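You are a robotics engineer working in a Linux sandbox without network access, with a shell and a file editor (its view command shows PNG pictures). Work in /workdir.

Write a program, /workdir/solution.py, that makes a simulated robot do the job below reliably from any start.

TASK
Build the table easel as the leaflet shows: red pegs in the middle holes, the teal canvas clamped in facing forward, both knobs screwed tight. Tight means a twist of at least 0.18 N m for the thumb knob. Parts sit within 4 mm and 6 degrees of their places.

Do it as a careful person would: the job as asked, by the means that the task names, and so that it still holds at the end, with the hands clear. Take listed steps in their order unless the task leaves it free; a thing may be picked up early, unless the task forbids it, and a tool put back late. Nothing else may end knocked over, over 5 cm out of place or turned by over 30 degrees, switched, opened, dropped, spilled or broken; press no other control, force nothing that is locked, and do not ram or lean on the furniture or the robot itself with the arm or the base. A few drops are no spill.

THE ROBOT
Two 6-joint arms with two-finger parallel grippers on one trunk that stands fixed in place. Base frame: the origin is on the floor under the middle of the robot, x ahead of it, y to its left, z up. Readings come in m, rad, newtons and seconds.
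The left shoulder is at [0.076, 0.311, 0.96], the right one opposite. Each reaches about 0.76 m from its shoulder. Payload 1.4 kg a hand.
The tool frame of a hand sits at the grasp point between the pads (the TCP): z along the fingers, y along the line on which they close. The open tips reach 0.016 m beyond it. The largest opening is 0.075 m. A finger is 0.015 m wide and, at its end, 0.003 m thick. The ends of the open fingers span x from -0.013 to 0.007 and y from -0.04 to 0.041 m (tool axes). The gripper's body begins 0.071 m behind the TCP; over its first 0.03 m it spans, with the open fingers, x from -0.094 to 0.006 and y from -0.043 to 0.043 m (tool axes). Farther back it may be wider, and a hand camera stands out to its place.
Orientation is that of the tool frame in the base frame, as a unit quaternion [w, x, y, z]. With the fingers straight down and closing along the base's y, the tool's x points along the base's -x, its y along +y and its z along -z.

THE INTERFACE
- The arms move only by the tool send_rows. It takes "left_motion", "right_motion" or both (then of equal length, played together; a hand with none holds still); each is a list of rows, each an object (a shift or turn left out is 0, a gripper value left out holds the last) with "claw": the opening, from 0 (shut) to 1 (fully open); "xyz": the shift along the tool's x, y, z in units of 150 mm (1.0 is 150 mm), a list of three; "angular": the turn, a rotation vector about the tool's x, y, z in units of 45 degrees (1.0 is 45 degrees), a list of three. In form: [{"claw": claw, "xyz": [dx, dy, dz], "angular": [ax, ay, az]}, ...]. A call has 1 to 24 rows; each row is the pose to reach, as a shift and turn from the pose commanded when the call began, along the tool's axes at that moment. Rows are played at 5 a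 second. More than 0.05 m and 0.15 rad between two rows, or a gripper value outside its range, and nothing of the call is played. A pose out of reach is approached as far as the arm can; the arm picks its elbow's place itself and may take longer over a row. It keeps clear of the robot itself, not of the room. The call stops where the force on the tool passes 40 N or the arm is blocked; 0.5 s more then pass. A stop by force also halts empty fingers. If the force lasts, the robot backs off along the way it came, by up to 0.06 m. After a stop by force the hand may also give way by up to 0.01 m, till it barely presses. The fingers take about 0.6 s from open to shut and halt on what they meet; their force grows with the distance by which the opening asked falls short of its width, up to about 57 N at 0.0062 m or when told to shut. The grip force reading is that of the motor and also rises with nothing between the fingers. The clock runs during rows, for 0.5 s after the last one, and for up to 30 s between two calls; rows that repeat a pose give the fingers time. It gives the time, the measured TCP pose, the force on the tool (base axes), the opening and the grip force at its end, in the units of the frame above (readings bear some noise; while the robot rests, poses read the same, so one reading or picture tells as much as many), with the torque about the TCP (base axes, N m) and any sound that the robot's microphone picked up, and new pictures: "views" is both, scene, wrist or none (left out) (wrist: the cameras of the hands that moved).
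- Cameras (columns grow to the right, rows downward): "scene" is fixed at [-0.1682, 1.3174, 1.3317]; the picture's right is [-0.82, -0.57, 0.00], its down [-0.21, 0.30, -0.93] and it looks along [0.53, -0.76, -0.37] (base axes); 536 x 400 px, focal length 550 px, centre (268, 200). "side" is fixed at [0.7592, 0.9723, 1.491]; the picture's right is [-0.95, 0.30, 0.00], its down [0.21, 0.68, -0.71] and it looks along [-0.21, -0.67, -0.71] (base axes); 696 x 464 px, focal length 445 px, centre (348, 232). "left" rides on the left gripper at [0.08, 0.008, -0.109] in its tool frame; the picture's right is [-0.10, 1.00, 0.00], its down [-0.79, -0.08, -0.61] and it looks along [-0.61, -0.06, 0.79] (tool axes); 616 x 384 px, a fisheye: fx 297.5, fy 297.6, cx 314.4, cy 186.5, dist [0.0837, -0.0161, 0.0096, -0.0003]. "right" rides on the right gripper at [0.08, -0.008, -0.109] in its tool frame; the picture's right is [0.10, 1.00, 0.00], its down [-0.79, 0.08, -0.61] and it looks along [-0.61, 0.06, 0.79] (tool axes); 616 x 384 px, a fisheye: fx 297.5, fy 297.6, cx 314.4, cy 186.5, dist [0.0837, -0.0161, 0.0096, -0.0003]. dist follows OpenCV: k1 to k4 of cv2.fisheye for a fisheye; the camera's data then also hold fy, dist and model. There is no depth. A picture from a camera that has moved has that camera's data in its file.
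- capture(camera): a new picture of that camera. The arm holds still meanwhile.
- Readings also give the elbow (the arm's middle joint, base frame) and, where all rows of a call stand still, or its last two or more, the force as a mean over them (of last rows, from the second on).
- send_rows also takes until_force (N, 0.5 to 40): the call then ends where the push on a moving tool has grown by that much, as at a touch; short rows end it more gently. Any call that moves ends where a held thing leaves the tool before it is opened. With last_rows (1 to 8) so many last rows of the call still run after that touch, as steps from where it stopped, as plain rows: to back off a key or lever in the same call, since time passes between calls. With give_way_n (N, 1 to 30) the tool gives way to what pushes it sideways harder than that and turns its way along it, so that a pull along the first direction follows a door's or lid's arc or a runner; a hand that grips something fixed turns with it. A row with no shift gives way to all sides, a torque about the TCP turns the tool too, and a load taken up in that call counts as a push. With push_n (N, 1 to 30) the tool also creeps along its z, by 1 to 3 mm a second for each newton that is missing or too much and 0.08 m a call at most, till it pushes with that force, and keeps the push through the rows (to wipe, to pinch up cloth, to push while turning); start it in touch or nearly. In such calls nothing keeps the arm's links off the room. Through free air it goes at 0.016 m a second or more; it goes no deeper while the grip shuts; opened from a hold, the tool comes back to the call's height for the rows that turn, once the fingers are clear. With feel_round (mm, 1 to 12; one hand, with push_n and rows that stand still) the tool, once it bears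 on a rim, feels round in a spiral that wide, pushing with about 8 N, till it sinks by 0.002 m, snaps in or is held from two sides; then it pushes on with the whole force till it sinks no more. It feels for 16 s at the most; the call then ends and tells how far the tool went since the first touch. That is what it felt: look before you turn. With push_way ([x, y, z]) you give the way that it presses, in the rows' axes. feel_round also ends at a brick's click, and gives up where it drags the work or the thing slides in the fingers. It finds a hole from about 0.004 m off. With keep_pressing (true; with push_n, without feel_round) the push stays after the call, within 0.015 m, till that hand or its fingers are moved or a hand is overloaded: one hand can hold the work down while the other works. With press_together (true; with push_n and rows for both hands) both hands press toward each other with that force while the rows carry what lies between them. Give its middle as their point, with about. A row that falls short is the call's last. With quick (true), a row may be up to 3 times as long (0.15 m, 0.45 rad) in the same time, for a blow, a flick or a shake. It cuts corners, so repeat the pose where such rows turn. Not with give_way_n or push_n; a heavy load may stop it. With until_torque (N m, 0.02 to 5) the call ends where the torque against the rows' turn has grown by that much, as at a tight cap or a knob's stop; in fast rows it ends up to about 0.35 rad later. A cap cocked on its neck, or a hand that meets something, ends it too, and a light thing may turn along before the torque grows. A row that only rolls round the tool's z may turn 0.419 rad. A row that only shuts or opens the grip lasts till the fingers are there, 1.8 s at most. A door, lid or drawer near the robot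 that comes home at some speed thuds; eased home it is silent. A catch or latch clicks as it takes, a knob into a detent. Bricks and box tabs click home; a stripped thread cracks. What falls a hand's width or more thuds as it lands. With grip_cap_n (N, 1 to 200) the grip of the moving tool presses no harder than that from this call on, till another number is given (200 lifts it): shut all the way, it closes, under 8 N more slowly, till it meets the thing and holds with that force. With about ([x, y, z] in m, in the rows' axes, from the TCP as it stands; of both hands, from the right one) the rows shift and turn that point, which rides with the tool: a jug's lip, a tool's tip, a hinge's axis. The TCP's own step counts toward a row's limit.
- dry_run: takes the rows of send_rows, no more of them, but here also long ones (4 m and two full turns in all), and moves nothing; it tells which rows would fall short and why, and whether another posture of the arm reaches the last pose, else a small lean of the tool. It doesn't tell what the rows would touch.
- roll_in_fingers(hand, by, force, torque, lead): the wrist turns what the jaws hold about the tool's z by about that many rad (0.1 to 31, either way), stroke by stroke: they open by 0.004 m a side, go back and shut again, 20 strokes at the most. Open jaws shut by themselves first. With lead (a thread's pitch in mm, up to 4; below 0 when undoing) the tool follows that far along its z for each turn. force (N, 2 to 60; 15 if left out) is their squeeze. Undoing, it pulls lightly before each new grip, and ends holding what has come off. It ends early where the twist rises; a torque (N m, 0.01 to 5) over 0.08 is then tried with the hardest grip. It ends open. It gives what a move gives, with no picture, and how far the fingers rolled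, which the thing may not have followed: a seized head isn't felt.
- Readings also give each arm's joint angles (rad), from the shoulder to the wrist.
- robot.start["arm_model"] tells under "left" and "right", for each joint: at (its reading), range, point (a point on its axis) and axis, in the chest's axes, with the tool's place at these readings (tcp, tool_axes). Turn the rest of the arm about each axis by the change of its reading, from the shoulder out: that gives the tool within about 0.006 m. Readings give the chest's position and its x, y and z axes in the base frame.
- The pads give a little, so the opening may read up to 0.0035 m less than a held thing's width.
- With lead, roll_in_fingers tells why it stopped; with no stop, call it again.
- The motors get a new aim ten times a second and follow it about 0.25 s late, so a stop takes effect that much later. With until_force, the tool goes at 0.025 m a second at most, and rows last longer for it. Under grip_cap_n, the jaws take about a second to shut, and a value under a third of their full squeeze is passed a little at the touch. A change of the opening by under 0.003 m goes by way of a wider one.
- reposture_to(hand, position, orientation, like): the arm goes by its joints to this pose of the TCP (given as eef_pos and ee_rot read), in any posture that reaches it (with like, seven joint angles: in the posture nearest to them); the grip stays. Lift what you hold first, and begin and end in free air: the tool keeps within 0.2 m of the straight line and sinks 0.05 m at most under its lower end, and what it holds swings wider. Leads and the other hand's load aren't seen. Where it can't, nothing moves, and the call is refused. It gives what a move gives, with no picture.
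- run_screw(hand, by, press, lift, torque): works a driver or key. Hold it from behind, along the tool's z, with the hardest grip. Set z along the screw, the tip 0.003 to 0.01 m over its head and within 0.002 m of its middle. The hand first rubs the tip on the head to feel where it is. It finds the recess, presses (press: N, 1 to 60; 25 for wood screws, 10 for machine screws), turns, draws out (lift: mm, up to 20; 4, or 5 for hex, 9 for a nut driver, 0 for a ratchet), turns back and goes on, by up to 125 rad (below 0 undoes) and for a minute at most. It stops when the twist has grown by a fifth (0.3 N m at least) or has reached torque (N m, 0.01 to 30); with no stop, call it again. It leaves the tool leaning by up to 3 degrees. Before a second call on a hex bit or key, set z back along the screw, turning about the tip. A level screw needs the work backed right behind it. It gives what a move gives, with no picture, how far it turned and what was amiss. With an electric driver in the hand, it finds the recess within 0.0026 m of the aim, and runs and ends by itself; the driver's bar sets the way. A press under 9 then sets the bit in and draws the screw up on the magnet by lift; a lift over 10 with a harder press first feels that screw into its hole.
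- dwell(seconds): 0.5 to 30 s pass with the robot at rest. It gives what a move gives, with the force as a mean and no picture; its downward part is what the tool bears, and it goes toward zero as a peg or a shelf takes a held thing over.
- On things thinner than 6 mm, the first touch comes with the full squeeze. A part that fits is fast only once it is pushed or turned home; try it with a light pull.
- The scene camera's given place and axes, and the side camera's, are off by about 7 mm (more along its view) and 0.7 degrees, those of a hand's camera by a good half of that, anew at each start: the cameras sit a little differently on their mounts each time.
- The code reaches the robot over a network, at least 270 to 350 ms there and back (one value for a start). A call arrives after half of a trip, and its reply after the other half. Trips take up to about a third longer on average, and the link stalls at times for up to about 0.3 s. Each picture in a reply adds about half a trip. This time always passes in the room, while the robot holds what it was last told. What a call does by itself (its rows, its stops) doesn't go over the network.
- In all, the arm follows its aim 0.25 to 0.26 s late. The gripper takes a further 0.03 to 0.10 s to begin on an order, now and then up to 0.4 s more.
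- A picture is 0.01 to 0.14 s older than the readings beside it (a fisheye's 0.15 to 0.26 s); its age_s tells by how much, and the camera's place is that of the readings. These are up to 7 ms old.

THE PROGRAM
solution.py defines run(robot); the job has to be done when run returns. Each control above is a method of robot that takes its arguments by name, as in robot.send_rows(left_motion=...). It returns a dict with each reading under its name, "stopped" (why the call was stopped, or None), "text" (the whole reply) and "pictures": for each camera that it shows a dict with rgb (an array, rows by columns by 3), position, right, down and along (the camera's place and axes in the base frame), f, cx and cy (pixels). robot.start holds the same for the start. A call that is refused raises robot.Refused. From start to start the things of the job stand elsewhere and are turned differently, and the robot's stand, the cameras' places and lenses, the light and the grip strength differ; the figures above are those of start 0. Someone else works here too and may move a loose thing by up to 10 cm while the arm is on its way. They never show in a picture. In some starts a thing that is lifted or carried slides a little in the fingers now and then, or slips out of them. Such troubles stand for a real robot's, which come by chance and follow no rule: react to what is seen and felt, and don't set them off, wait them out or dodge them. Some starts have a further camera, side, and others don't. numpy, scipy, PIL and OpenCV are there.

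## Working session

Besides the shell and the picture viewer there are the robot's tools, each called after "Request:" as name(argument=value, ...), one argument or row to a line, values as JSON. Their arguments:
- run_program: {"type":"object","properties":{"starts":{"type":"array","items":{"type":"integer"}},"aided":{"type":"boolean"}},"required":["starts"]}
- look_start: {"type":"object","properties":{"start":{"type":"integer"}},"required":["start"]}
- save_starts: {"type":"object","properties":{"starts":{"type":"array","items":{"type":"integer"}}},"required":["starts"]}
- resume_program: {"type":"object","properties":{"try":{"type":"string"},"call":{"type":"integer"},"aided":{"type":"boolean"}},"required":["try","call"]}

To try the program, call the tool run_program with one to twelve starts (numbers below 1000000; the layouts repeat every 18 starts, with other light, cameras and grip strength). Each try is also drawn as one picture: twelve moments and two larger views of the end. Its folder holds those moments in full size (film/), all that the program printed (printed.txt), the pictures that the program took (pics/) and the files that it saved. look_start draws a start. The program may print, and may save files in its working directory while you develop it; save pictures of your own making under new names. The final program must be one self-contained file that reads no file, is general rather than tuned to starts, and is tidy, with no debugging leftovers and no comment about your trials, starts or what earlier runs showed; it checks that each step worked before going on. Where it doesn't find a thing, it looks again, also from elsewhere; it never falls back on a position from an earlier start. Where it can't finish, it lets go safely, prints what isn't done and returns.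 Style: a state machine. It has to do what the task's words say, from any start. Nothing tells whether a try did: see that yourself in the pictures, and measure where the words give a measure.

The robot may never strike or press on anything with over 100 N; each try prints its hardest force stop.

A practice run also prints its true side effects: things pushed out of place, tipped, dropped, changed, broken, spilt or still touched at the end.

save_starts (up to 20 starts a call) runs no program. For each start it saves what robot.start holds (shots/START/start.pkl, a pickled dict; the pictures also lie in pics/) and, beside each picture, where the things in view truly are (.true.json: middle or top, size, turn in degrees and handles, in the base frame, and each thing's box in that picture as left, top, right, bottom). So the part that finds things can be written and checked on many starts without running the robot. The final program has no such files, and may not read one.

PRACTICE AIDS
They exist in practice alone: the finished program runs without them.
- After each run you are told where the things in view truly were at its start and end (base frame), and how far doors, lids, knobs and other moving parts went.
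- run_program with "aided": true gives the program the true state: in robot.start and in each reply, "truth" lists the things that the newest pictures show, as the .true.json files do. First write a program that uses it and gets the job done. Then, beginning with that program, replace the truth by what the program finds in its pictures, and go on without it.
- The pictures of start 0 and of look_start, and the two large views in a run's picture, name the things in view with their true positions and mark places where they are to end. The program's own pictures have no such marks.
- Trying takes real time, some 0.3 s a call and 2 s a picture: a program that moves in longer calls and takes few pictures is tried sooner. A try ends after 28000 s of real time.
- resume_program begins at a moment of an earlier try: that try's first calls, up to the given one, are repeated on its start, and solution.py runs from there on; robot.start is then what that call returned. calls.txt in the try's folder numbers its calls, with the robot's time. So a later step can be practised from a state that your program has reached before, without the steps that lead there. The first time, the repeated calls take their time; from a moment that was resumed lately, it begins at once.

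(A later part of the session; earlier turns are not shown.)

```bash
cd /workdir; cat src/k_fitting.py src/l_screwing.py
```

```text
from j_hands import *

# ---------------------------------------------------------------- fitting a part into its place

GAP = 0.006
THREADED = ("ledge", "clamp", "rail")
RINGS = (0.0015, 0.0025, 0.0035, 0.0045, 0.002, 0.003)

# How far past its entry a part has to get to be surely in, and the force that takes it in.
ENTERING = {"upright": (0.008, 2.0), "peg": (0.008, 1.2), "ledge": (0.036, 0.4), "clamp": (0.036, 0.4),
            "rail": (0.007, 0.8), "knob": (0.002, 0.6), "cup": (0.006, 0.6)}


def misplacement(body, place):
    """How far a part on the easel is from its place: its middle's shift along the place's axes,
    and its angle."""
    E = inv(place.local) @ body.local
    E = E @ nearest_spin(body.kind, inv(E))
    return apply(E, body.shape.middle) - body.shape.middle, norm(rotvec(E))


def is_astray(body, place):
    return body.kind == "peg" and norm(misplacement(body, place)[0][:2]) > 0.012


def nearest_spin(kind, T):
    """Of the turns that leave a part the same, the one nearest to T."""
    if kind in ROUND:
        return turn(EZ, np.arctan2(T[1, 0] - T[0, 1], T[0, 0] + T[1, 1]))
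    return min(SPINS[kind], key=lambda spin: norm(rotvec(inv(spin) @ T)))


class Fitting:
    """A part on its way into its place. Its depth is how far it still has to go."""

    def __init__(self, hands, body, place):
        self.hands, self.belief, self.body, self.place = hands, hands.belief, body, place
        self.foot, self.arm, self.watcher = hands.belief.foot, None, None
        self.spin, self.beside, self.entered, self.clear = np.eye(4), np.zeros(3), False, place.entry + GAP
        self.uprights = sorted((b for b in self.belief.all("upright") if b.parent is self.foot and b is not body),
                               key=lambda b: abs(b.local[0, 3] - place.local[0, 3]))

    def axis_at(self, depth):
        """The place's frame at this depth, following the ledge or the uprights as they truly stand."""
        T = self.foot.pose @ off(self.place.local, depth)
        if self.body.kind == "cup":
            return self.belief.all("ledge")[0].pose @ shift(np.sign(self.place.local[0, 3]) * CUP_X, -0.001, depth)
        if self.body.kind in THREADED + ("peg", "knob"):
            errors = []
            for upright in self.uprights[:1 + (self.body.kind in THREADED)]:
                ideal = self.foot.pose @ BAR @ shift(np.sign(upright.local[0, 3]) * POST_X, 0, -MORTISE_DEPTH)
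                level = min(apply(inv(ideal), T[:3, 3])[2], STUD_END) * EZ
                errors.append(apply(upright.pose, level) - apply(ideal, level))
            T = moved(T, np.mean(errors, axis=0))
        return T

    def part_at(self, depth):
        return self.axis_at(depth) @ self.spin

    def tool_at(self, depth):
        return moved(self.part_at(depth), self.axes() @ self.beside) @ inv(self.body.local)

    def axes(self):
        return (self.foot.pose @ self.place.local)[:3, :3]

    def depth(self):
        return (inv(self.axis_at(0)) @ self.body.pose)[2, 3]

    def tips(self):
        """The points of the part that meet the easel first."""
        if self.body.kind in THREADED:
            return [apply(inv(self.place.local @ self.spin) @ BAR, (s * POST_X, 0, 0)) * vec(1, 1, 0) for s in BOTH]
        return [vec(0, 0, -0.02 * (self.body.kind == "peg"))]

    def misses(self):
        """How far those points are beside their way, along the place's axes."""
        tips = self.tips()
        return (apply(self.body.pose, tips) - apply(self.part_at(self.depth()), tips)) @ self.axes() * vec(1, 1, 0)

    def leeway(self):
        return np.clip(self.misses().mean(0), -0.004, 0.004)

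    def push(self, force):
        return -force * self.axes()[:, 2], apply(self.body.local, np.mean(self.tips(), axis=0))

    def look(self):
        return [self.hands.look(arm, self.body) for arm in (self.arm, self.watcher) if arm]

    def recheck(self):
        """Look again after a touch. Once the part is in, the easel guides it better than the
        pictures do."""
        self.belief.loosen(self.foot, BUMPED)
        self.belief.loosen(self.body, IN_HAND * 0.7, self.arm.tool())
        self.look()
        if self.entered:
            self.beside = self.leeway()
        print("seen", delta(self.part_at(0), self.body.pose), tr(self.hands.robot.last, self.body.kind))  #D

    def get_watched(self, depth):
        other = self.hands.other(self.arm)
        mate = {"upright": [self.foot], "cup": self.belief.all("ledge")}.get(self.body.kind, self.uprights)[0]
        lines = [self.tool_at(d) for d in np.linspace(0, self.clear, 4)] if self.body.parent is self.arm else []
        self.watcher = None
        if self.hands.watch(other, apply(self.part_at(depth), self.tips()), [self.body, mate], lines):
            self.watcher = other
            self.hands.look(other, self.body)

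    def look_over(self):
        """Look at the part on the easel with each hand's camera."""
        self.belief.loosen(self.body, ON_EASEL, self.body.pose)
        for arm in self.hands.arms.values():
            self.hands.views_of(arm, [self.foot, self.body], self.body.middle, 1)

    def at_entry(self):
        return self.depth() < self.place.entry + HOVER and np.abs(self.misses()).max() < 0.015

    def choose_spin(self):
        holds = self.hands.planner.fittings(self.body, self.place, -0.0012, arms=[self.arm],
                                            choices=[self.hands.as_held(self.body).grasp])
        if not holds:
            raise Trouble(f"the {self.body.kind} cannot go into its place as it is held")
        self.spin = holds[0].spin

    def approach(self):
        self.arm = self.body.parent
        self.choose_spin()
        self.hands.go(self.arm, self.tool_at(self.place.entry + HOVER), speed=0.12)
        self.belief.loosen(self.body, IN_HAND / 2, self.arm.tool())
        self.hands.look(self.arm, self.body)
        self.get_watched(self.place.entry)

    def line_up(self):
        for _ in range(3):
            self.hands.hover(self.arm, self.tool_at(self.clear))
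            if max(fit.quality for fit in self.look()) < NO_FIT:
                raise Trouble(f"the {self.body.kind} does not sit in the fingers as it did")
            print("lined", delta(self.part_at(self.place.entry), self.body.pose), "bias", self.arm.bias * 1e3)  #D
            miss = np.linalg.norm(self.misses() - self.beside, axis=1).max()
            if miss < 0.0018 and abs(self.depth() - self.clear) < 0.003:
                return

    def circle(self, radius, force):
        """Rub the part lightly round its aim, so that it drops in where the hole truly is."""
        angles = np.arange(12) * 2 * np.pi / 10
        tool = self.tool_at(self.place.entry - 0.003)
        Q = self.arm.solve(np.array([moved(tool, self.axes() @ vec(np.cos(a), np.sin(a), 0) * radius)
                                     for a in angles]))[0]
        self.hands.play(self.arm, shaken(Q + give(self.arm, Q, *self.push(force)), np.full(len(Q), 1.4)))
        print(" ring %.1f" % (radius * 1e3), delta(self.part_at(0), self.body.pose))  #D

    def advance(self, goal, force, stride=0.005, patience=4):
        """Work the part in to this depth in short pushes, so that the soft wrist cannot cant it;
        shake harder while it sticks. Tells whether it got there."""
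        stalls, least = 0, stride
        while stalls < patience:
            before = self.depth()
            aim = max(before - stride, goal - 0.002)
            self.hands.glide(self.arm, self.tool_at(aim), 0.003, 1.4 + 0.4 * stalls, self.push(force))
            print(" adv %.1f" % (aim * 1e3), delta(self.part_at(0), self.body.pose))  #D
            if self.depth() < goal + 0.0005:
                return True
            stalls = stalls + 1 if before - self.depth() < 0.0012 else 0
            stride = min(stride * 1.6, 0.02) if self.depth() < aim + 0.002 else least
        return False

    def feel_way_in(self):
        """Come down on the entry and search round it. Tells whether the part went in."""
        entry, (bite, force) = self.place.entry, ENTERING[self.body.kind]
        self.hands.glide(self.arm, self.tool_at(entry - 0.003), 0.002, push=self.push(force / 2))
        print(" in", delta(self.part_at(0), self.body.pose))  #D
        for radius in (0,) + RINGS:
            if radius:
                self.circle(radius, force)
            if self.depth() < entry - 0.002 or not radius:
                self.beside = self.leeway() * bool(radius)
                self.advance(entry - bite, force, 0.004, 2)
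                if self.depth() < entry - min(0.75 * bite, 0.012):
                    self.recheck()
                    return self.depth() < entry - 0.7 * bite
                self.beside = np.zeros(3)
        return False

    def enter(self):
        for attempt in range(5):
            self.beside = np.zeros(3)
            if attempt % 2:
                self.get_watched(self.place.entry)
            self.line_up()
            if self.feel_way_in():
                self.entered, self.beside = True, self.leeway()
                print("  entered", self.body.kind, attempt, self.beside[:2] * 1e3)  #D
                return
            self.back_out(self.clear)
            self.belief.loosen(self.foot, BUMPED)
            self.belief.loosen(self.body, IN_HAND * 0.7, self.arm.tool())
        raise Trouble(f"the {self.body.kind} does not go into its place")

    def back_out(self, depth):
        """Draw the part straight back to this depth."""
        self.arm.aim, self.entered = self.arm.q, False
        way = max(depth - self.depth(), 0) * self.axes()[:, 2]
        self.hands.glide(self.arm, moved(self.arm.tool(), way), 0.003)

    def push_home(self, harder=0.0):
        force = harder + (1.5 if self.body.kind in ("upright", "peg") else 0.2)
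        if self.depth() > 0.05:
            self.advance(self.depth() - 0.03, force)
            self.recheck()
        for extra in (0.0, 1.0, 2.5):
            self.advance(-0.001, force + extra, patience=3)
            self.recheck()
            if self.depth() < -0.0055:
                self.back_out(self.clear)
                raise Trouble(f"the {self.body.kind} meets nothing at its place")
            if self.depth() < 0.0015:
                return

    def resting(self):
        """Where the part will rest once it is let go, and the doubt about that."""
        depth, spin = max(self.depth(), 0.0), nearest_spin(self.body.kind, inv(self.axis_at(0)) @ self.body.pose)
        sag = 0.05 if self.body.kind in THREADED else 0.015
        return self.axis_at(depth) @ spin, (0.0015, 0.0015, 0.0015 + min(depth, 0.005), sag, 0.015, 0.01)

    def release(self):
        """Let go of the part on the easel, take the hand away and see where the part rests."""
        hands, body, belief = self.hands, self.body, self.belief
        T, doubt = self.resting()
        hands.let_go(body, self.foot, T, np.zeros(6))
        self.place.body, body.missed = body, 1
        hands.withdraw(self.arm, self.axes()[:, 2] if body.kind == "canvas" else EZ)
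        belief.loosen(body, doubt, body.pose)
        belief.loosen(self.foot, BUMPED)
        self.look()
        print("released", delta(self.part_at(0), body.pose), tr(hands.robot.last, body.kind), tr(hands.robot.last, "foot"))  #D

    def install(self):
        """Bring the held part to its place, put it in and take the hand away."""
        self.approach()
        self.enter()
        self.push_home()
        self.release()

    def regrip(self, choices=None):
        way = self.axes()[:, 2]
        holds = self.hands.planner.holds_along(self.body, pick_path(self.body.pose, way), 0.0008, choices)
        if not holds:
            raise Unsuited(f"no hand can get at the {self.body.kind} to push it home")
        self.arm, self.entered = holds[0].arm, True
        self.hands.grip(self.body, holds[0], way)
        self.spin = nearest_spin(self.body.kind, inv(self.axis_at(0)) @ self.body.pose)
        self.get_watched(self.depth())

    def reseat(self):
        """Take hold again of a part that is not quite home, and push it home; a peg in the
        wrong hole comes out first."""
        astray = is_astray(self.body, self.place)
        self.regrip()
        if astray:
            self.back_out(self.clear)
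            self.enter()
        self.recheck()
        self.push_home(1.0)
        self.release()


class Leaning(Fitting):
    """Stands the canvas on the ledge, midway between the lip and the uprights, and leans it back."""

    STANCE = shift(0, -0.0025, 0) @ turn(EX, -rad(1.5))

    def tips(self):
        return [vec(s * CANVAS_X, 0, 0) for s in BOTH]

    def depth(self):
        return apply(inv(self.axis_at(0)) @ self.body.pose, self.tips())[:, 2].max()

    def leeway(self):
        return np.zeros(3)

    def enter(self):
        """Lower the canvas. While it lands on the lip, its far end is turned more to the uprights."""
        side = np.sign(inv(self.body.local)[0, 3])
        near, landings = shift(side * CANVAS_X, 0, 0), 0
        for attempt in range(6):
            swing = turn(EZ, -side * rad(0.5 + 0.8 * landings))
            self.spin = shift(0, 0.001 * landings, 0) @ near @ swing @ inv(near) @ self.STANCE
            if not self.watcher or attempt == 3:
                self.get_watched(self.place.entry)
            self.line_up()
            self.hands.glide(self.arm, self.tool_at(-0.0025), 0.002, push=self.push(0.3))
            if self.depth() > 0.001:
                self.advance(0.0, 0.5, 0.003, 2)
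            self.recheck()
            if self.depth() < 0.002 and abs(self.misses()[0, 0]) < 0.0016 + 0.0003 * attempt:
                self.entered = True
                return
            landings += self.depth() >= 0.002
            self.back_out(self.clear)
        raise Trouble("the canvas does not come down behind the ledge's lip")

    def push_home(self, harder=0.0):
        """The canvas needs no push."""

    def resting(self):
        return self.body.pose, (0.001, 0.002, 0.001, 0.04, 0.01, 0.015)

    def reseat(self):
        """Take the canvas by a strip that stands out beside an upright, and stand it anew."""
        aside = misplacement(self.body, self.place)[0][0]
        self.regrip([Grasp(shift(-aside * (aside * g.T[0, 3] < 0), 0, 0) @ g.T, g.width, g.cost - aside * g.T[0, 3] * 300)
                     for g in GRASPS["canvas"]])
        if self.belief.all("clamp")[0].parent is self.foot:
            self.clear = 0.003
        self.back_out(self.clear)
        self.enter()
        self.release()
from k_fitting import *

# ---------------------------------------------------------------- screwing a knob on

ROLLS = rad(np.arange(0, 720, 6))
KNOB_WIDTH, KNOB_OPENING, PITCH = 0.0275, 0.042, 0.001
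TWIST = 0.25
SHORTEST_STROKE = rad(45)


class Stroke:
    """A turn of the hand about a knob's axis, clockwise from the first angle to the last."""

    def __init__(self, arm, tool, first, last):
        self.arm, self.tool, self.first, self.last = arm, tool, first, last
        self.length = last - first
        self.worth = min(self.length, 3.2) * (1 - 2.5 * norm(apply(tool, WRIST_IN_TOOL)[:2]))

    def tool_at(self, angle):
        return turn(EZ, -angle) @ self.tool

    def angle_now(self, axis):
        middle = (self.first + self.last) / 2
        return middle + wrap(-yaw_of(inv(axis) @ self.arm.tool() @ inv(self.tool)) - middle)

    def postures(self, axis, first, last):
        angles = np.linspace(first, last, 3 + int(abs(last - first) / 0.15))
        return self.arm.solve(np.array([axis @ self.tool_at(a) for a in angles]))[0]


def longest_stroke(room, axes, tool):
    """The longest turn that the arm can make with this tool pose on a knob at each of these poses."""
    spins, good = np.array([turn(EZ, -a) for a in ROLLS[:len(ROLLS) // 2]]), True
    for axis in axes:
        Q, spare = room.arm.solve(axis @ spins @ tool)
        good = good & (spare > 0.08)
        if good.any():
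            good[good] = room.gaps(Q[good]) > 0.003
    runs, count = ndimage.label(np.tile(good, 2))
    run = ROLLS[runs == 1 + np.argmax(np.bincount(runs)[1:])] if count else np.zeros(1)
    return Stroke(room.arm, tool, run[0], run[-1])


class Screwing(Fitting):
    """Sets a knob on its stud and turns it, stroke by stroke, until it is tight."""

    stroke = None

    def stroke_with(self, arm, tool, depths):
        room = Room(arm, KNOB_OPENING, self.belief.placed([self.body]))
        return longest_stroke(room, [self.axis_at(depth) for depth in depths], tool)

    def best_stroke(self):
        return max((self.stroke_with(arm, grasp.T, (0.036, 0.006, 0.0))
                    for arm in self.hands.arms.values() for grasp in GRASPS["knob"]),
                   key=lambda stroke: stroke.worth)

    def choose_spin(self):
        self.stroke = self.stroke_with(self.arm, inv(self.body.local), (self.place.entry + HOVER, 0.004))
        if self.stroke.length < rad(20):
            raise Trouble("the knob cannot be turned on its stud as it is held")
        self.spin = turn(EZ, -self.stroke.first)

    def clear_stroke(self):
        """Keep the watching arm out of the turning hand's way."""
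        Q = self.stroke.postures(self.axis_at(self.depth()), self.stroke.first, self.stroke.last)
        if Room(self.arm, KNOB_OPENING, [], other=self.hands.other(self.arm)).gaps(Q).min() < 0.015:
            self.hands.park(self.hands.other(self.arm))
            self.watcher = None

    def install(self):
        """Set the held knob on its stud and give it a first turn, so that the thread takes."""
        self.approach()
        self.enter()
        self.advance(0.002, 0.6, 0.003, 2)
        self.clear_stroke()
        self.turn_knob(self.depth(), 0.12)
        self.release()

    def turn_knob(self, depth, speed):
        """One stroke with the knob in the jaws. Tells how far it went and whether the twist ended it."""
        stroke, axis = self.stroke, self.axis_at(depth - 0.0015)
        first, stopped = stroke.angle_now(axis), False
        try:
            self.hands.follow(self.arm, stroke.postures(axis, first, stroke.last), speed, until_torque=TWIST)
        except Stopped as stop:
            if "torque" not in str(stop):
                raise
            stopped = True
        return stroke.angle_now(axis) - first, stopped

    def tighten(self):
        """Turn the knob on its stud until it rests on the rail and twice resists the full twist."""
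        hands, knob, way = self.hands, self.body, self.axes()[:, 2]
        self.stroke = stroke = self.best_stroke()
        if stroke.length < SHORTEST_STROKE:
            raise Unsuited("no hand has room to turn the knob")
        self.arm = arm = stroke.arm
        print("  stroke", arm.hand, np.degrees([stroke.first, stroke.last, np.arccos(-stroke.tool[2, 2])]))  #D
        self.clear_stroke()
        hands.go(arm, self.axis_at(self.depth() + 0.03) @ stroke.tool_at(stroke.first), opening=KNOB_OPENING)
        self.see_knob()
        hands.hover(arm, self.axis_at(self.depth() + 0.012) @ stroke.tool_at(stroke.first))
        stops = 0
        for count in range(int(12 * 2 * np.pi / stroke.length)):
            if count % 3 == 0 or stops:
                self.see_knob()
            depth = self.depth()
            hands.close_on(knob, arm, inv(knob.pose) @ self.axis_at(depth) @ stroke.tool_at(stroke.first), KNOB_WIDTH)
            try:
                turned_by, stopped = self.turn_knob(depth, 0.14 if depth > 0.0015 else 0.09)
            finally:
                hands.relax(arm)
                hands.jaws_to(arm, KNOB_OPENING)
            knob.local = off(knob.local, -min(turned_by / (2 * np.pi) * PITCH, max(depth, 0)))
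            self.belief.loosen(knob, (0, 0, 0.0003, 0, 0, 0), knob.pose)
            self.belief.loosen(self.foot, BUMPED * (2 if stopped else 0.5))
            print("  turned %.0f" % np.degrees(turned_by), stopped, "depth %.1f" % (depth * 1e3), tr(hands.robot.last, "knob"))  #D
            stops = stops + 1 if stopped else 0
            if stops > 1 and turned_by < rad(40) or stops > 3:
                break
            axis = self.axis_at(self.depth())
            hands.follow(arm, stroke.postures(axis, stroke.angle_now(axis), stroke.first), 0.2)
        self.see_knob()
        hands.line(arm, moved(arm.tool(), 0.035 * way))
        if stops < 2:
            raise Trouble("the knob turns on and on without getting tight")
        if self.depth() > 0.002:
            raise Trouble(f"the knob sticks {self.depth() * 1000:.0f} mm above the rail")

    def see_knob(self):
        fit = self.hands.look(self.arm, self.body)
        if fit.lines > 10 and fit.quality < NO_FIT:
            self.hands.lose(self.body, "is not on its stud")
```

```bash
cd /workdir; cat src/e_belief.py
```

```text
from d_vision import *

# ---------------------------------------------------------------- what is believed about arms and parts

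# Standard deviations of an arm's unknowns. Its joints truly stand off their readings by an offset,
# a gain, a sag under gravity and a play that changes with every move; its camera and its fingers
# sit a little off their places.
ARM_DOUBT = np.concatenate([
    vec(15, 30, 35, 45, 25, 30), vec(8, 10, 14, 10, 5, 4), vec(0, 2, 4, 12, 15, 12),
    vec(3.5, 2.5, 2.5, 3, 3, 3), vec(3, 3, 5, 12, 12, 12), vec(1, 1, 1, 6, 6, 6)]) * 1e-3
OFFSET, GAIN, SAG, PLAY, MOUNT, TIP = (slice(6 * k, 6 * k + 6) for k in range(6))
USUAL_JOINTS = vec(0, 0.6, 1.7, 0.5, 0, 0)
PLAY_KEPT = vec(0.75, 1, 1, 1, 0.97, 0.97)
MOST_BODIES = 17

PAINT = {"foot": ("wood",), "upright": ("wood",), "ledge": ("wood",), "rail": ("wood",),
         "clamp": ("maroon",), "peg": ("red",), "knob": ("black",), "cup": ("steel", "black"),
         "canvas": ("teal", "linen"), "peg block": ("brown",), "canvas block": ("brown",),
         "leaflet": ("white",)}


def nudge(v):
    return pose(rotation(v[3:]), v[:3])


def lever(T, pivot):
    """Turns a small motion in the frame T into one of the pivot, along the base's axes."""
    R = T[:3, :3]
    return np.block([[R, np.cross(R.T, pivot - T[:3, 3]).T], [np.zeros((3, 3)), R]])


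def fit_floor(camera, shape, T):
    """The covariance of the error that all of a shape's edges in one picture share."""
    ray = apply(T, shape.middle) - camera[:3, 3]
    across = 1e-4 + 8e-4 * norm(ray) + 3e-3 * norm(ray) ** 2
    floor = np.diag(np.repeat([across, 1e-3 + across / shape.radius / 2], 3) ** 2)
    floor[:3, :3] += np.outer(ray, ray) * (across / shape.radius / 2) ** 2
    return floor


def hand_shapes(opening, T):
    return [(jaws(round(opening * 1000)), T), (PALM, T @ shift(0, 0, 0.004))]


def gravity_torques(hand, q):
    T, places, ways = forward(hand, q, True)
    weights = ((12, places[..., 1:3, :].mean(-2)), (9, places[..., 2:4, :].mean(-2)),
               (5, places[..., 4, :]), (7, T[..., :3, :] @ vec(-0.04, 0, -0.1, 1)))
    torques = np.zeros(np.shape(q))
    for (weight, centre), last in zip(weights, (2, 3, 4, 6)):
        arm = np.cross(centre[..., None, :] - places, -weight * EZ)
        torques[..., :last] += (ways * arm).sum(-1)[..., :last]
    return torques - vec(0, 6, 3, 0, 0, 0)


class Arm:
    """An arm's readings, its last command and its errors as far as they are known."""

    def __init__(self, hand, first, mount):
        self.hand, self.mount = hand, mount
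        self.slots = slice(first, first + len(ARM_DOUBT))
        self.errors = np.zeros(len(ARM_DOUBT))
        self.q, self.opening, self.force = np.zeros(6), FULL_OPENING, np.zeros(3)
        self.table_colour = USUAL_TABLE_COLOUR
        self.command, self.aim, self.lens = np.eye(4), self.q, None
        self.bias, self.rests, self.recent = np.zeros(6), 0, {}

    def terms(self, q):
        return np.ones(6), q - USUAL_JOINTS, gravity_torques(self.hand, q), np.ones(6)

    def joint_errors(self, q):
        return sum(self.errors[part] * term
                   for part, term in zip((OFFSET, GAIN, SAG, PLAY), self.terms(q)))

    def links(self, q):
        T, places, ways = forward(self.hand, q + self.joint_errors(q), True)
        return T @ nudge(self.errors[TIP]), places, ways

    def tool(self, q=None):
        """Where the tool truly is at these readings."""
        q = self.q if q is None else q
        key = q.tobytes() + self.errors.tobytes()
        if key not in self.recent:
            self.recent = {**dict(list(self.recent.items())[-20:]), key: self.links(q)[0]}
        return self.recent[key]

    def camera_in_tool(self):
        return self.mount @ nudge(self.errors[MOUNT])

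    def solve(self, T):
        """The readings at which the tool is truly at T, and the room that the joints have there."""
        true, bend = inverse(self.hand, T @ inv(nudge(self.errors[TIP])))
        q = true - self.joint_errors(true - self.errors[OFFSET])
        return q, joint_room(q, bend)

    def jacobian(self, pivot, with_mount):
        """How a point of the tool (or of the camera) moves with this arm's errors."""
        T, places, ways = self.links(self.q)
        joints = np.vstack([np.cross(ways, pivot - places).T, ways.T])
        return np.hstack([joints * term for term in self.terms(self.q)]
                         + [lever(T @ self.camera_in_tool(), pivot) * with_mount, lever(T, pivot)])

    def gripper(self):
        return hand_shapes(self.opening, self.tool())


class Body:
    """A thing in the room: on the table (no parent), in a hand (an Arm) or on another body.
    missed counts the pictures in a row that should have shown it and did not."""

    def __init__(self, kind, slots, T):
        self.kind, self.shape, self.slots = kind, SHAPES[kind], slots
        self.parent, self.local, self.missed = None, T, 0
        self.home = self.last_rest = T

    @property
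    def pose(self):
        return frame_of(self.parent) @ self.local

    @property
    def middle(self):
        return apply(self.pose, self.shape.middle)

    def looks_from(self, eye):
        """The shape and the colours to go by; from in front, those of the canvas's painted face."""
        if self.kind == "canvas" and unit(eye - self.middle) @ self.pose[:3, 1] < -0.25:
            return PAINTING, ("teal",)
        return self.shape, PAINT[self.kind]


def frame_of(parent):
    if parent is None:
        return np.eye(4)
    return parent.tool() if isinstance(parent, Arm) else parent.pose


class Belief:
    """A Kalman filter over both arms' errors and the poses of all bodies."""

    def __init__(self, mounts):
        n = len(ARM_DOUBT)
        self.arms = {hand: Arm(hand, k * n, mounts[hand]) for k, hand in enumerate(HANDS)}
        self.bodies, self.table = [], None
        self.spread = np.zeros((2 * n + 6 * MOST_BODIES,) * 2)
        self.random = np.random.default_rng(0)
        for arm in self.arms.values():
            self.reset(arm.slots, np.diag(ARM_DOUBT ** 2))

    def reset(self, slots, spread):
        self.spread[slots, :] = self.spread[:, slots] = 0
        self.spread[slots, slots] = spread

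    def all(self, kind):
        return [body for body in self.bodies if body.kind == kind]

    def placed(self, without=()):
        """The bodies as (shape, pose), but for these and what they carry."""
        return [(body.shape, body.pose) for body in self.bodies
                if body not in without and (body.parent is None or body.parent not in without)]

    def held(self, arm):
        return next((body for body in self.bodies if body.parent is arm), None)

    def add(self, kind, T, doubt):
        self.bodies.append(self.suppose(kind, T, doubt, len(self.bodies)))
        return self.bodies[-1]

    def suppose(self, kind, T, doubt, number=MOST_BODIES - 1):
        """A body at T that is not counted among the known ones."""
        first = 2 * len(ARM_DOUBT) + 6 * number
        body = Body(kind, slice(first, first + 6), T)
        self.put(body, None, T, doubt)
        return body

    @contextlib.contextmanager
    def lacking(self, bodies):
        """For a while, leave these bodies and what they carry out of the known ones."""
        known = self.bodies
        self.bodies = [b for b in known if b not in bodies and b.parent not in bodies]
        try:
            yield
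        finally:
            self.bodies = known

    @property
    def foot(self):
        return self.all("foot")[0]

    def block_under(self, body):
        return next((block for block in self.bodies if body in self.riders(block)), None)

    def riders(self, body):
        """What stands in this block."""
        return [b for b in self.bodies if b.parent is None and body.kind == b.kind + " block"
                and b.pose[2, 2] > 0.9 and body.shape.depth(apply(inv(body.pose), b.pose[:3, 3])) < 0.004]

    def put(self, body, parent, T, doubt):
        """Start anew with the body at T, carried by the parent. See loosen for the doubt."""
        body.parent, body.local = parent, inv(frame_of(parent)) @ T
        body.last_rest = T if parent is None else body.last_rest
        self.reset(body.slots, 0)
        self.loosen(body, doubt)

    def loosen(self, body, doubt, axes=None):
        """Add doubt about a body's pose: three shifts and three turns about a frame's axes
        (the base's axes at the body's middle, unless a frame is given)."""
        axes = shift(*body.middle) if axes is None else axes
        A = np.linalg.solve(lever(body.pose, body.middle), lever(axes, body.middle))
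        A[5] *= body.kind not in ROUND
        self.spread[body.slots, body.slots] += A @ np.diag(np.square(doubt)) @ A.T

    def arm_moved(self, arm, q):
        way = np.abs(q - arm.q).max()
        arm.q = q
        if way > 0.002:
            kept = PLAY_KEPT * np.exp(-way / 0.6)
            play = slice(arm.slots.start + PLAY.start, arm.slots.start + PLAY.stop)
            arm.errors[PLAY] *= kept
            self.spread[play, :] *= kept[:, None]
            self.spread[:, play] *= kept
            self.spread[play, play] += np.diag((1 - kept ** 2) * ARM_DOUBT[PLAY] ** 2)

    def jacobian(self, thing, pivot, with_mount=False):
        """How a point that rides with a body or an arm moves with all the unknowns."""
        J = np.zeros((6, len(self.spread)))
        while isinstance(thing, Body):
            J[:, thing.slots] = lever(thing.pose, pivot)
            thing = thing.parent
        if thing is not None:
            J[:, thing.slots] = thing.jacobian(pivot, with_mount)
        return J

    def doubt_between(self, a, b, point):
        """The covariance of how a stands to b, at this point."""
        J = self.jacobian(a, point) - self.jacobian(b, point)
        return J @ self.spread @ J.T

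    def camera(self, view):
        arm = self.arms[view.hand]
        self.arm_moved(arm, view.q)
        return arm.tool() @ arm.camera_in_tool()

    def scenery(self, view, without=None):
        """Everything that may stand in the camera's way in a view, as (shape, pose)."""
        return [(body.shape, body.pose) for body in self.bodies if body is not without] + view.hands(self)

    def fit(self, view, body):
        camera = self.camera(view)
        J = self.jacobian(body, body.middle) - self.jacobian(self.arms[view.hand], body.middle, True)
        alike = [(other.shape, other.pose) for other in self.bodies
                 if other is not body and set(PAINT[other.kind]) & set(PAINT[body.kind])]
        floor, (shape, colours) = fit_floor(camera, body.shape, body.pose), body.looks_from(camera[:3, 3])
        fit = Fit(view, camera, shape, body.pose, colours, J @ self.spread @ J.T + floor,
                  self.scenery(view, body), alike, self.random)
        fit.jacobian, fit.floor = J, floor
        if "linen" in colours and fit.quality < 0.75:  # bare linen is as pale as the walls
            fit.quality = fit.evidence = fit.lines = 0.0
        return fit

    def learn(self, fit):
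        link = self.spread @ fit.jacobian.T
        spread = fit.jacobian @ link + fit.floor
        change = link @ np.linalg.solve(spread, fit.motion)
        self.spread -= link @ np.linalg.solve(np.eye(6) + fit.precision @ spread, fit.precision) @ link.T
        self.spread = (self.spread + self.spread.T) / 2
        for arm in self.arms.values():
            arm.errors += change[arm.slots]
        for body in self.bodies:
            body.local = body.local @ nudge(change[body.slots])

    def observe(self, view, bodies, needed=None):
        """Fit these bodies to the picture in turn and learn from the good fits; for the needed
        one, a fair fit will do."""
        fits = {}
        for body in bodies:
            fit = self.fit(view, body)
            if fit.quality < 0.75 and fit.lines > 12:
                before = self.spread.copy()
                self.unsettle(body)
                wider = self.fit(view, body)
                if wider.quality > max(GOOD_FIT, fit.quality + 0.15):
                    fit = wider
                else:
                    self.spread = before
            if fit.good or body is needed and fit.quality > FAIR_FIT:
                self.learn(fit)
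                body.missed = 0
            elif fit.lines > 15 and fit.quality < NO_FIT and (body is needed or body.parent is None):
                body.missed += 1
            fits[body] = fit
        return fits

    def unsettle(self, body):
        """Allow for the body having been pushed, or having slid in the fingers. An upright
        can only rock in its mortise or go with the foot."""
        if body.parent is None:
            self.loosen(body, (0.006, 0.006, 0, 0, 0, 0.06))
        elif isinstance(body.parent, Arm):
            self.loosen(body, (0.004, 0.0005, 0.004, 0.02, 0.12, 0.02), body.parent.tool())
        elif body.kind == "upright":
            self.unsettle(body.parent)
            self.loosen(body, (0, 0, 0.0004, 0.012, 0.012, 0.005), body.pose)
        else:
            self.loosen(body, (0.002, 0.002, 0.008, 0.04, 0.03, 0.01), body.pose)

    def seat_camera(self, view):
        """Learn from the open fingers' outlines how the camera sits on the hand. Seen from
        behind, the rounded fingertips look a little short."""
        arm = self.arms[view.hand]
        shape = jaws(round(arm.opening * 1000))
        camera, T = self.camera(view), arm.tool() @ shift(0, 0, -0.0018)
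        pivot = apply(T, shape.middle)
        J = self.jacobian(arm, pivot) - self.jacobian(arm, pivot, True)
        floor = fit_floor(camera, shape, T)
        fit = Fit(view, camera, shape, T, ("black", "steel"), J @ self.spread @ J.T + floor,
                  [(PALM, T @ shift(0, 0, 0.012))], [], self.random)
        fit.jacobian, fit.floor = J, floor
        if fit.quality > 0.5:
            self.learn(fit)
        return fit
```

```bash
cd /workdir; cat src/f_motion.py; cat build.py b.sh; cat exp/stop2.py
```

```text
from e_belief import *

# ---------------------------------------------------------------- keeping clear

FAR = 0.03
TRAVEL_GAP = 0.018
LINK_RADIUS = 0.042


class Trouble(Exception):
    """A step did not work; the text says what was seen or felt."""


class Stopped(Trouble):
    """A move ended early: on a force, on a torque or because the arm was blocked."""


class Unsuited(Trouble):
    """The easel does not stand well for a step."""


def link_balls(places, ways):
    """Centres of balls that cover an arm: upper arm, bent forearm, wrist and the motor that stands out from it."""
    shares, hump = np.linspace(0, 1, 6)[:, None], vec(0, 0.1, 0.13, 0.09, 0.045, 0)[:, None]
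    upper, fore = (places[..., k, None, :] * (1 - shares) + places[..., k + 1, None, :] * shares for k in (1, 2))
    fore = fore + hump * np.cross(places[..., 3:4, :] - places[..., 2:3, :], ways[..., 2:3, :])
    wrist = places[..., 4:5, :] + vec(0, 0.067)[:, None] * ways[..., 4:5, :]
    return np.concatenate([upper[..., 1:5, :], fore, wrist], -2)


def lowest(shape, poses):
    """How far the shape keeps above the table at each pose."""
    return (poses[:, 2, :3] @ shape.corners.T).min(1) + poses[:, 2, 3] - TABLE_Z


def hand_gaps(poses, opening, obstacles, on_table=False):
    """The least gap, up to FAR, of a hand at each of these poses. With on_table, the fingertips
    may come down to the table."""
    fingers = jaws(round(opening * 1000))
    gaps = [lowest(PALM, poses), lowest(CAMERA, poses), np.full(len(poses), FAR)]
    tips = lowest(fingers, poses)
    gaps.append(np.where(tips > -0.0015, FAR, tips) if on_table else tips)
    gaps += [shape_gap(shape, poses, still, T, FAR)
             for shape in (fingers, PALM, CAMERA) for still, T in obstacles]
    return np.min(gaps, axis=0)


class Room:
    """What an arm has to keep clear of, with its opening and its load as (shape, pose in the
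    tool)."""

    def __init__(self, arm, opening, obstacles, load=None, other=None):
        self.arm, self.opening, self.load = arm, opening, load
        self.obstacles, self.other = list(obstacles), other

    def gaps(self, Q, on_table=False):
        """The least gap, up to FAR, at each of these joint readings. With on_table, the
        fingertips and the load may come down to the table."""
        poses, *joints = self.arm.links(np.atleast_2d(Q))
        balls, trunk = link_balls(*joints), [(TRUNK, np.eye(4))]
        gaps = [hand_gaps(poses, self.opening, self.obstacles + trunk, on_table)]
        moving = [(shape, poses) for shape in (jaws(round(self.opening * 1000)), PALM, CAMERA)]
        if self.load:
            shape, where = self.load[0], poses @ self.load[1]
            moving.append((shape, where))
            gaps += [shape_gap(shape, where, still, T, FAR) for still, T in self.obstacles + trunk]
            gaps += [] if on_table else [lowest(shape, where)]
        for still, T in self.obstacles:
            gaps.append(still.gap(apply(inv(T), balls), FAR + LINK_RADIUS).min(1) - LINK_RADIUS)
        if self.other:
            gaps += self.gaps_to_other_arm(moving, balls)
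        return np.min(gaps, axis=0)

    def gaps_to_other_arm(self, moving, balls):
        extra = 0.012
        T, *joints = self.other.links(self.other.q)
        theirs, reach = link_balls(*joints), FAR + LINK_RADIUS + extra
        gaps = [np.linalg.norm(balls[:, :, None] - theirs, axis=3).min((1, 2)) - 2 * LINK_RADIUS]
        for shape, where in moving:
            local = (theirs - where[:, None, :3, 3]) @ where[:, :3, :3]
            gaps.append(shape.gap(local, reach).min(1) - LINK_RADIUS)
        for still in (jaws(round(self.other.opening * 1000)), PALM, CAMERA):
            gaps.append(still.gap(apply(inv(T), balls), reach).min(1) - LINK_RADIUS)
            gaps += [shape_gap(shape, where, still, T, FAR + extra) for shape, where in moving]
        return [gap - extra for gap in gaps]

    def route(self, start, goal, random, patience):
        """Waypoints of a clear way between two postures, or None. Two trees of ways grow from
        the ends; near the ends, the way may be as tight as they are."""
        ends, widening = np.minimum(self.gaps([start, goal]) - 0.002, TRAVEL_GAP), 0.25

        def advance(a, b):
            """How far from a toward b the way is clear."""
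            Q = np.linspace(a, b, 2 + int(joint_way(a, b) / 0.010))
            needed = np.minimum(np.minimum(ends[0] + widening * joint_way(Q, start),
                                           ends[1] + widening * joint_way(Q, goal)), TRAVEL_GAP)
            for first in range(1, len(Q), 16):
                tight = np.flatnonzero(self.gaps(Q[first:first + 16]) < needed[first:first + 16])
                if len(tight):
                    return Q[max(first + tight[0] - 2, 0)]
            return b

        if advance(start, goal) is goal:
            return [start, goal]
        trees = [[start]], [[goal]]
        for attempt in range(patience):
            mine, theirs = trees[attempt % 2], trees[1 - attempt % 2]
            widening = 0.25 / (1 + attempt / 40)
            way = mine[random.integers(len(mine)) * (random.random() < 0.7)]
            via = advance(way[-1], self.waypoint(way[-1], theirs[0][0], attempt, random))
            if joint_way(via, way[-1]) < 0.015:
                continue
            mine.append(way + [via])
            for rest in (theirs[0], min(theirs, key=lambda w: joint_way(w[-1], via)))[len(theirs) == 1:]:
                if advance(via, rest[-1]) is rest[-1]:
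                    way = mine[-1] + rest[::-1]
                    way, k = way[::-1] if attempt % 2 else way, 1
                    while k < len(way) - 1:
                        if advance(way[k - 1], way[k + 1]) is way[k + 1]:
                            del way[k]
                        else:
                            k += 1
                    return way
        return None

    def waypoint(self, near, far, attempt, random):
        """A posture worth trying on the way: raised, drawn back, and more random as attempts fail."""
        wild = min(attempt / 60, 1) * random.random()
        q = near + random.uniform(0, 0.6) ** 2 * (far - near) * (random.random() > wild)
        T = forward(self.arm.hand, q + random.normal(0, 0.02 + 0.3 * wild ** 2, 6))
        inward = unit((arm_base(self.arm.hand) - T[:3, 3]) * vec(1, 1, 0))
        T = moved(T, random.uniform(0, 0.4) ** 2 * EZ + random.uniform(0, 0.33) ** 2 * inward
                  - random.uniform(0, 0.3) ** 2 * T[:3, 2] + random.normal(0, 0.06 * wild, 3))
        return np.clip(inverse(self.arm.hand, T)[0], JOINT_LOW + vec(1, 1, 3, 1, 1, 1) / 10, JOINT_HIGH - 0.1)


def joint_way(a, b):
    """About how far the hand's farthest point travels between two postures."""
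    return np.linalg.norm((a - b) * vec(0.55, 0.5, 0.4, 0.28, 0.22, 0.14), axis=-1)


# ---------------------------------------------------------------- moving the arms

# How far a joint's command has to lead before friction lets the joint follow.
STICTION = vec(4, 17, 13, 13, 10, 7) * 1e-3
SHAKE = STICTION * vec(1, 1, -1, 1, 1, 1)
STIFFNESS = vec(80, 80, 80, 10, 10, 10)
DROOP = vec(0, 1.5, 3.3, -1, 0, 0) * 1e-3
WEIGHT = {"upright": 0.4, "ledge": 1.1, "canvas": 0.6, "clamp": 0.5, "rail": 0.2}


def tool_reading(reply, hand):
    w, x, y, z = reply[hand + "_ee_rot"]
    return pose(Rotation.from_quat([x, y, z, w]).as_matrix(), reply[hand + "_eef_pos"])


def give(arm, Q, force, point):
    """By how much the commands must lead the joints for a point of the tool to exert this force."""
    T, places, ways = arm.links(Q)
    levers = (T[..., :3, :] @ np.r_[point, 1])[..., None, :] - places
    return (ways * np.cross(levers, force)).sum(-1) / STIFFNESS


def shaken(Q, strength):
    """These postures with a small shake added, which keeps the joints from sticking."""
    return Q + (strength * (-1) ** np.arange(len(Q)))[:, None] * SHAKE


class Driver:
    """Moves the arms and takes pictures, and keeps the belief's readings up to date."""

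    def __init__(self, robot):
        self.robot, start = robot, robot.start
        self.belief = Belief({hand: inv(tool_reading(start, hand)) @ camera_pose(start["pictures"][hand])
                              for hand in HANDS})
        self.arms = self.belief.arms
        self.read(start)
        for hand, arm in self.arms.items():
            arm.command, arm.lens = tool_reading(start, hand), Lens(start["pictures"][hand])
            arm.aim = arm.q

    def other(self, arm):
        return next(a for a in self.arms.values() if a is not arm)

    def read(self, reply):
        self.reply = reply
        for hand, arm in self.arms.items():
            self.belief.arm_moved(arm, inverse(hand, tool_reading(reply, hand))[0])
            arm.opening = reply[hand + "_opening"]
            arm.force = np.array(reply[hand + "_contact_force"], float)
        return reply

    def picture(self, arm):
        shot = self.robot.capture(camera=arm.hand)["pictures"][arm.hand]
        view = View(self.arms, arm.hand, shot)
        arm.table_colour = view.table_colour
        return view

    def room(self, arm, opening=None):
        """The arm's surroundings as they are believed to be now."""
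        held = self.belief.held(arm)
        return Room(arm, arm.opening if opening is None else opening, self.belief.placed(without=[held]),
                    held and (held.shape, held.local), self.other(arm))

    def send(self, arm, poses, opening=None, **options):
        """Command these poses, one per row."""
        for first in range(0, len(poses), 24):
            rows = []
            for T in poses[first:first + 24]:
                step = inv(arm.command) @ T
                rows.append({"xyz": (step[:3, 3] / 0.15).tolist(),
                             "angular": (rotvec(step) / (np.pi / 4)).tolist()})
                if opening is not None:
                    rows[-1]["claw"] = float(np.clip(opening / FULL_OPENING, 0, 1))
            reply = self.read(self.robot.send_rows(**{arm.hand + "_motion": rows}, **options))
            arm.command = T
            held = self.belief.held(arm)
            stop = reply["stopped"] or "out of reach" in reply["text"] and "the arm fell short of its way"
            if stop:
                self.resume(arm, reply)
            if held and opening is None and arm.opening < 0.004:
                raise Trouble(f"the jaws are empty: the {held.kind} has slipped out")
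            if stop:
                raise Stopped(stop.split(";")[0])
        return reply

    def resume(self, arm, reply):
        """After a call that ended where it liked, command the pose at which the tool rests."""
        arm.command, arm.aim = tool_reading(reply, arm.hand), arm.q
        try:
            self.read(self.robot.reposture_to(hand=arm.hand, position=list(reply[arm.hand + "_eef_pos"]),
                                              orientation=list(reply[arm.hand + "_ee_rot"])))
        except self.robot.Refused:
            pass

    def play(self, arm, Q, **options):
        """Command these joint readings, one per row; steps that are too long are divided."""
        Q, held = np.array(Q) + arm.bias - DROOP, self.belief.held(arm)
        if held:
            Q += give(arm, Q, WEIGHT.get(held.kind, 0.0) * EZ, apply(held.local, held.shape.middle))
        Q = np.clip(Q, JOINT_LOW - 0.02, JOINT_HIGH + 0.02)
        poses, last = [], arm.command
        for T in forward(arm.hand, Q):
            distance, angle = apart(last, T)
            n = 1 + int(max(distance / 0.048, angle / 0.145))
            poses += [blend(last, T, (k + 1) / n) for k in range(n)]
            last = T
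        return self.send(arm, poses, **options)

    def paced(self, arm, way, speed):
        """Postures along these waypoints, one per row, at up to this speed and gently at the ends."""
        Q = np.vstack([np.linspace(a, b, 2 + int(joint_way(a, b) / 0.004)) for a, b in zip(way, way[1:])])
        T = forward(arm.hand, Q)
        cosines = (np.einsum("nij,nij->n", T[1:, :3, :3], T[:-1, :3, :3]) - 1) / 2
        rows = np.max([np.linalg.norm(np.diff(T[:, :3, 3], axis=0), axis=1) / (0.2 * speed),
                       np.arccos(np.clip(cosines, -1, 1)) / min(0.13, speed),
                       np.abs(np.diff(Q[:, 2])) / np.clip(0.15 * Q[1:, 2], 0.04, 0.2)], axis=0)
        rows = np.r_[0, np.cumsum(rows + 1e-9)]
        n = int(rows[-1] + 2.5)
        steps = np.minimum(np.minimum(np.arange(1, n + 1), np.arange(n, 0, -1)) / 2.5, 1)
        at = np.cumsum(steps) / steps.sum() * rows[-1]
        return np.column_stack([np.interp(at, rows, joint) for joint in Q.T])

    def follow(self, arm, way, speed, **options):
        """Go along the waypoints, leading each joint by its friction."""
        Q = self.paced(arm, way, speed)
        lead, leads = np.zeros(6), []
        for step in np.diff(np.vstack([way[0], Q]), axis=0):
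            lead = np.clip(lead + 4 * step, -0.7 * STICTION, 0.7 * STICTION)
            leads.append(lead)
        arm.aim = way[-1]
        return self.play(arm, np.vstack([Q + leads, Q[-1] + lead]), **options)

    def travel(self, arm, goal, speed=0.2, opening=None, patience=400):
        """Go to a posture along a clear way. If the arm is stopped, it steps back and tries
        once more, slowly."""
        widest = None if opening is None else max(opening, arm.opening)
        for last_try in (False, True):
            way = self.room(arm, opening=widest).route(arm.q, goal, self.belief.random, patience)
            if way is None:
                raise Trouble(f"no clear way for the {arm.hand} arm")
            arm.bias, arm.rests = np.zeros(6), 0
            try:
                self.follow(arm, way, 0.08 if last_try else speed, opening=opening)
                return
            except Stopped:
                Q = np.vstack([way[0], self.paced(arm, way, 0.1)])
                here = np.argmin(joint_way(Q, arm.q))
                self.follow(arm, [arm.q, *Q[max(here - 4, 0):here + 1][::-1]], 0.08)
                if last_try:
                    raise

    def straight(self, arm, start, goal, count=None):
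        """Postures that take the tool along a straight line."""
        count = count or 2 + int(apart(start, goal)[0] / 0.01)
        return arm.solve(np.array([blend(start, goal, s) for s in np.linspace(0, 1, count)]))[0]

    def line(self, arm, goal, speed=0.06, **options):
        return self.follow(arm, self.straight(arm, arm.tool(), goal), speed, **options)

    def glide(self, arm, goal, step=0.002, shake=1.3, push=None, **options):
        """Go straight to the goal in small, shaken steps, so that friction leaves little of a
        miss. push is a force and the point of the tool that is to exert it."""
        start = arm.tool(arm.aim)
        distance, angle = apart(start, goal)
        Q = self.straight(arm, start, goal, 2 + int(max(distance / step, angle / 0.02)))[1:]
        arm.aim, tail = Q[-1], shake * vec(1, 1, 0.9, 0.75, 0.55, 0)
        Q = shaken(np.vstack([Q, np.tile(Q[-1], (6, 1))]), np.r_[np.full(len(Q), shake), tail])
        return self.play(arm, Q + (give(arm, Q, *push) if push else 0), **options)

    def hover(self, arm, goal, step=0.004):
        """Glide to a goal in free air, and make up from then on for the sag that shows there."""
        self.glide(arm, goal, step)
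        arm.rests = min(arm.rests + 1, 4)
        arm.bias = arm.bias + (arm.aim - arm.q) / (arm.rests + 0.7)

    def relax(self, arm):
        """Stop pressing on whatever the tool touches."""
        arm.aim = arm.q
        self.play(arm, [arm.q, arm.q])

    def jaws_to(self, arm, opening, **options):
        return self.send(arm, [arm.command] * 2, opening, **options)
import sys, re
def build(files, out='solution.py'):
    txt=''
    for f in files:
        s=open(f).read()
        s=re.sub(r'^from [a-z]_\w+ import \*\n','',s,flags=re.M)
        txt+=s.strip('\n')+'\n\n\n'
    open(out,'w').write(txt.rstrip('\n')+'\n')
    compile(txt,out,'exec')
    print('built',len(txt.splitlines()),'lines')
if __name__=='__main__': build(sys.argv[1:])
#!/bin/bash
cd /workdir; python3 build.py src/*.py exp/logger.py exp/dev.py exp/job.py $@
_T0=_time.time()
STOP=lambda job,state: _time.time()-_T0>7200 or sum(v for k,v in job.count.items() if k[0]=='troubles')>14
```

```bash
cd /workdir; ls -d runs/022* 2>/dev/null | head -20 || ls; cat tmp/s2.py | head -30; cat f.sh; cat exp/job.py
```

```text
runs/022_start118
runs/022_start119
runs/022_start120
runs/022_start121
runs/022_start122
runs/022_start123
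runs/022_start124
runs/022_start125
runs/022_start126
runs/022_start127
runs/022_start128
runs/022_start129
exec(open('dev.py').read())
import collections
C=collections.Counter(); ex=[]
for run in sorted(glob.glob('runs/02[012]_*'))+sorted(glob.glob('runs/01[789]_*')):
    n=0
    if not os.path.exists(run+'/log.pkl'): continue
    for name,kw,r in load(run):
        if name in('note','start'): continue
        n+=1
        if isinstance(r,dict) and 'text' in r:
            for l in r['text'].split('\n'):
                if re.match(r'(time_s|left_|right_|chest|.* joints allow)',l): continue
                k=re.sub(r'[-\d.]+','#',l)[:110]; C[k]+=1
                if 'lean' in l or 'struck' in l or 'thud' in l: ex.append((run[5:],n,l[:100]))
for k,v in C.most_common(30): print(v,k)
for e in ex[:90]: print(*e)
pickle.dump(ex,open('tmp/leans.pkl','wb'))
#!/bin/bash
grep -v "^ adv\|^seen\|^lined\|^ in\|  slid \|opening\|grip miss\|in hand\|turned\|^released\|entered\|== CHOOSE\|misplacement\|== CHECK\|  look \|cand \|teal\|^ ring" $@
def _note(self,state):
    print('==',state.name,self.place.kind,self.places.index(self.place),'call',self.robot.calls,'t %.0f'%self.hands.reply['time_s'],'cpu %.0f'%_time.process_time())
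    if state in (State.FETCH,State.ARRANGE,State.SWEEP,State.SEARCH,State.RECOVER,State.CHECK,State.TIGHTEN,State.TIDY,State.CLEAR,State.PUT_DOWN) and not type(self.robot).__name__=='Mock':
        self.robot.note('job',(self.robot.calls,state.name,freeze(self)))
    if STOP(self,state): raise SystemExit
def _explain(self,e):
    import builtins
    builtins.print('T%d %s %s: %s'%(self.robot.calls,self.place.kind,type(e).__name__,e)) if not type(self.robot).__name__=='Mock' else 0
    if not isinstance(e,Trouble): print(traceback.format_exc())
    else: print('   at',' < '.join('%s:%d'%(f.name,f.lineno) for f in traceback.extract_tb(e.__traceback__)[:0:-1]))
Job.note=_note; Job.explain=_explain
STOP=lambda job,state: False
def main(R):
    J=Job(R)
    try: J.run()
    except SystemExit: pass
    say('end: t %.0f'%J.hands.reply['time_s'],'done',sum(p.done for p in J.places),'of',len(J.places),'cpu %.0f'%_time.process_time(),'rss %.0f'%(__import__('resource').getrusage(0).ru_maxrss/1e3))
```

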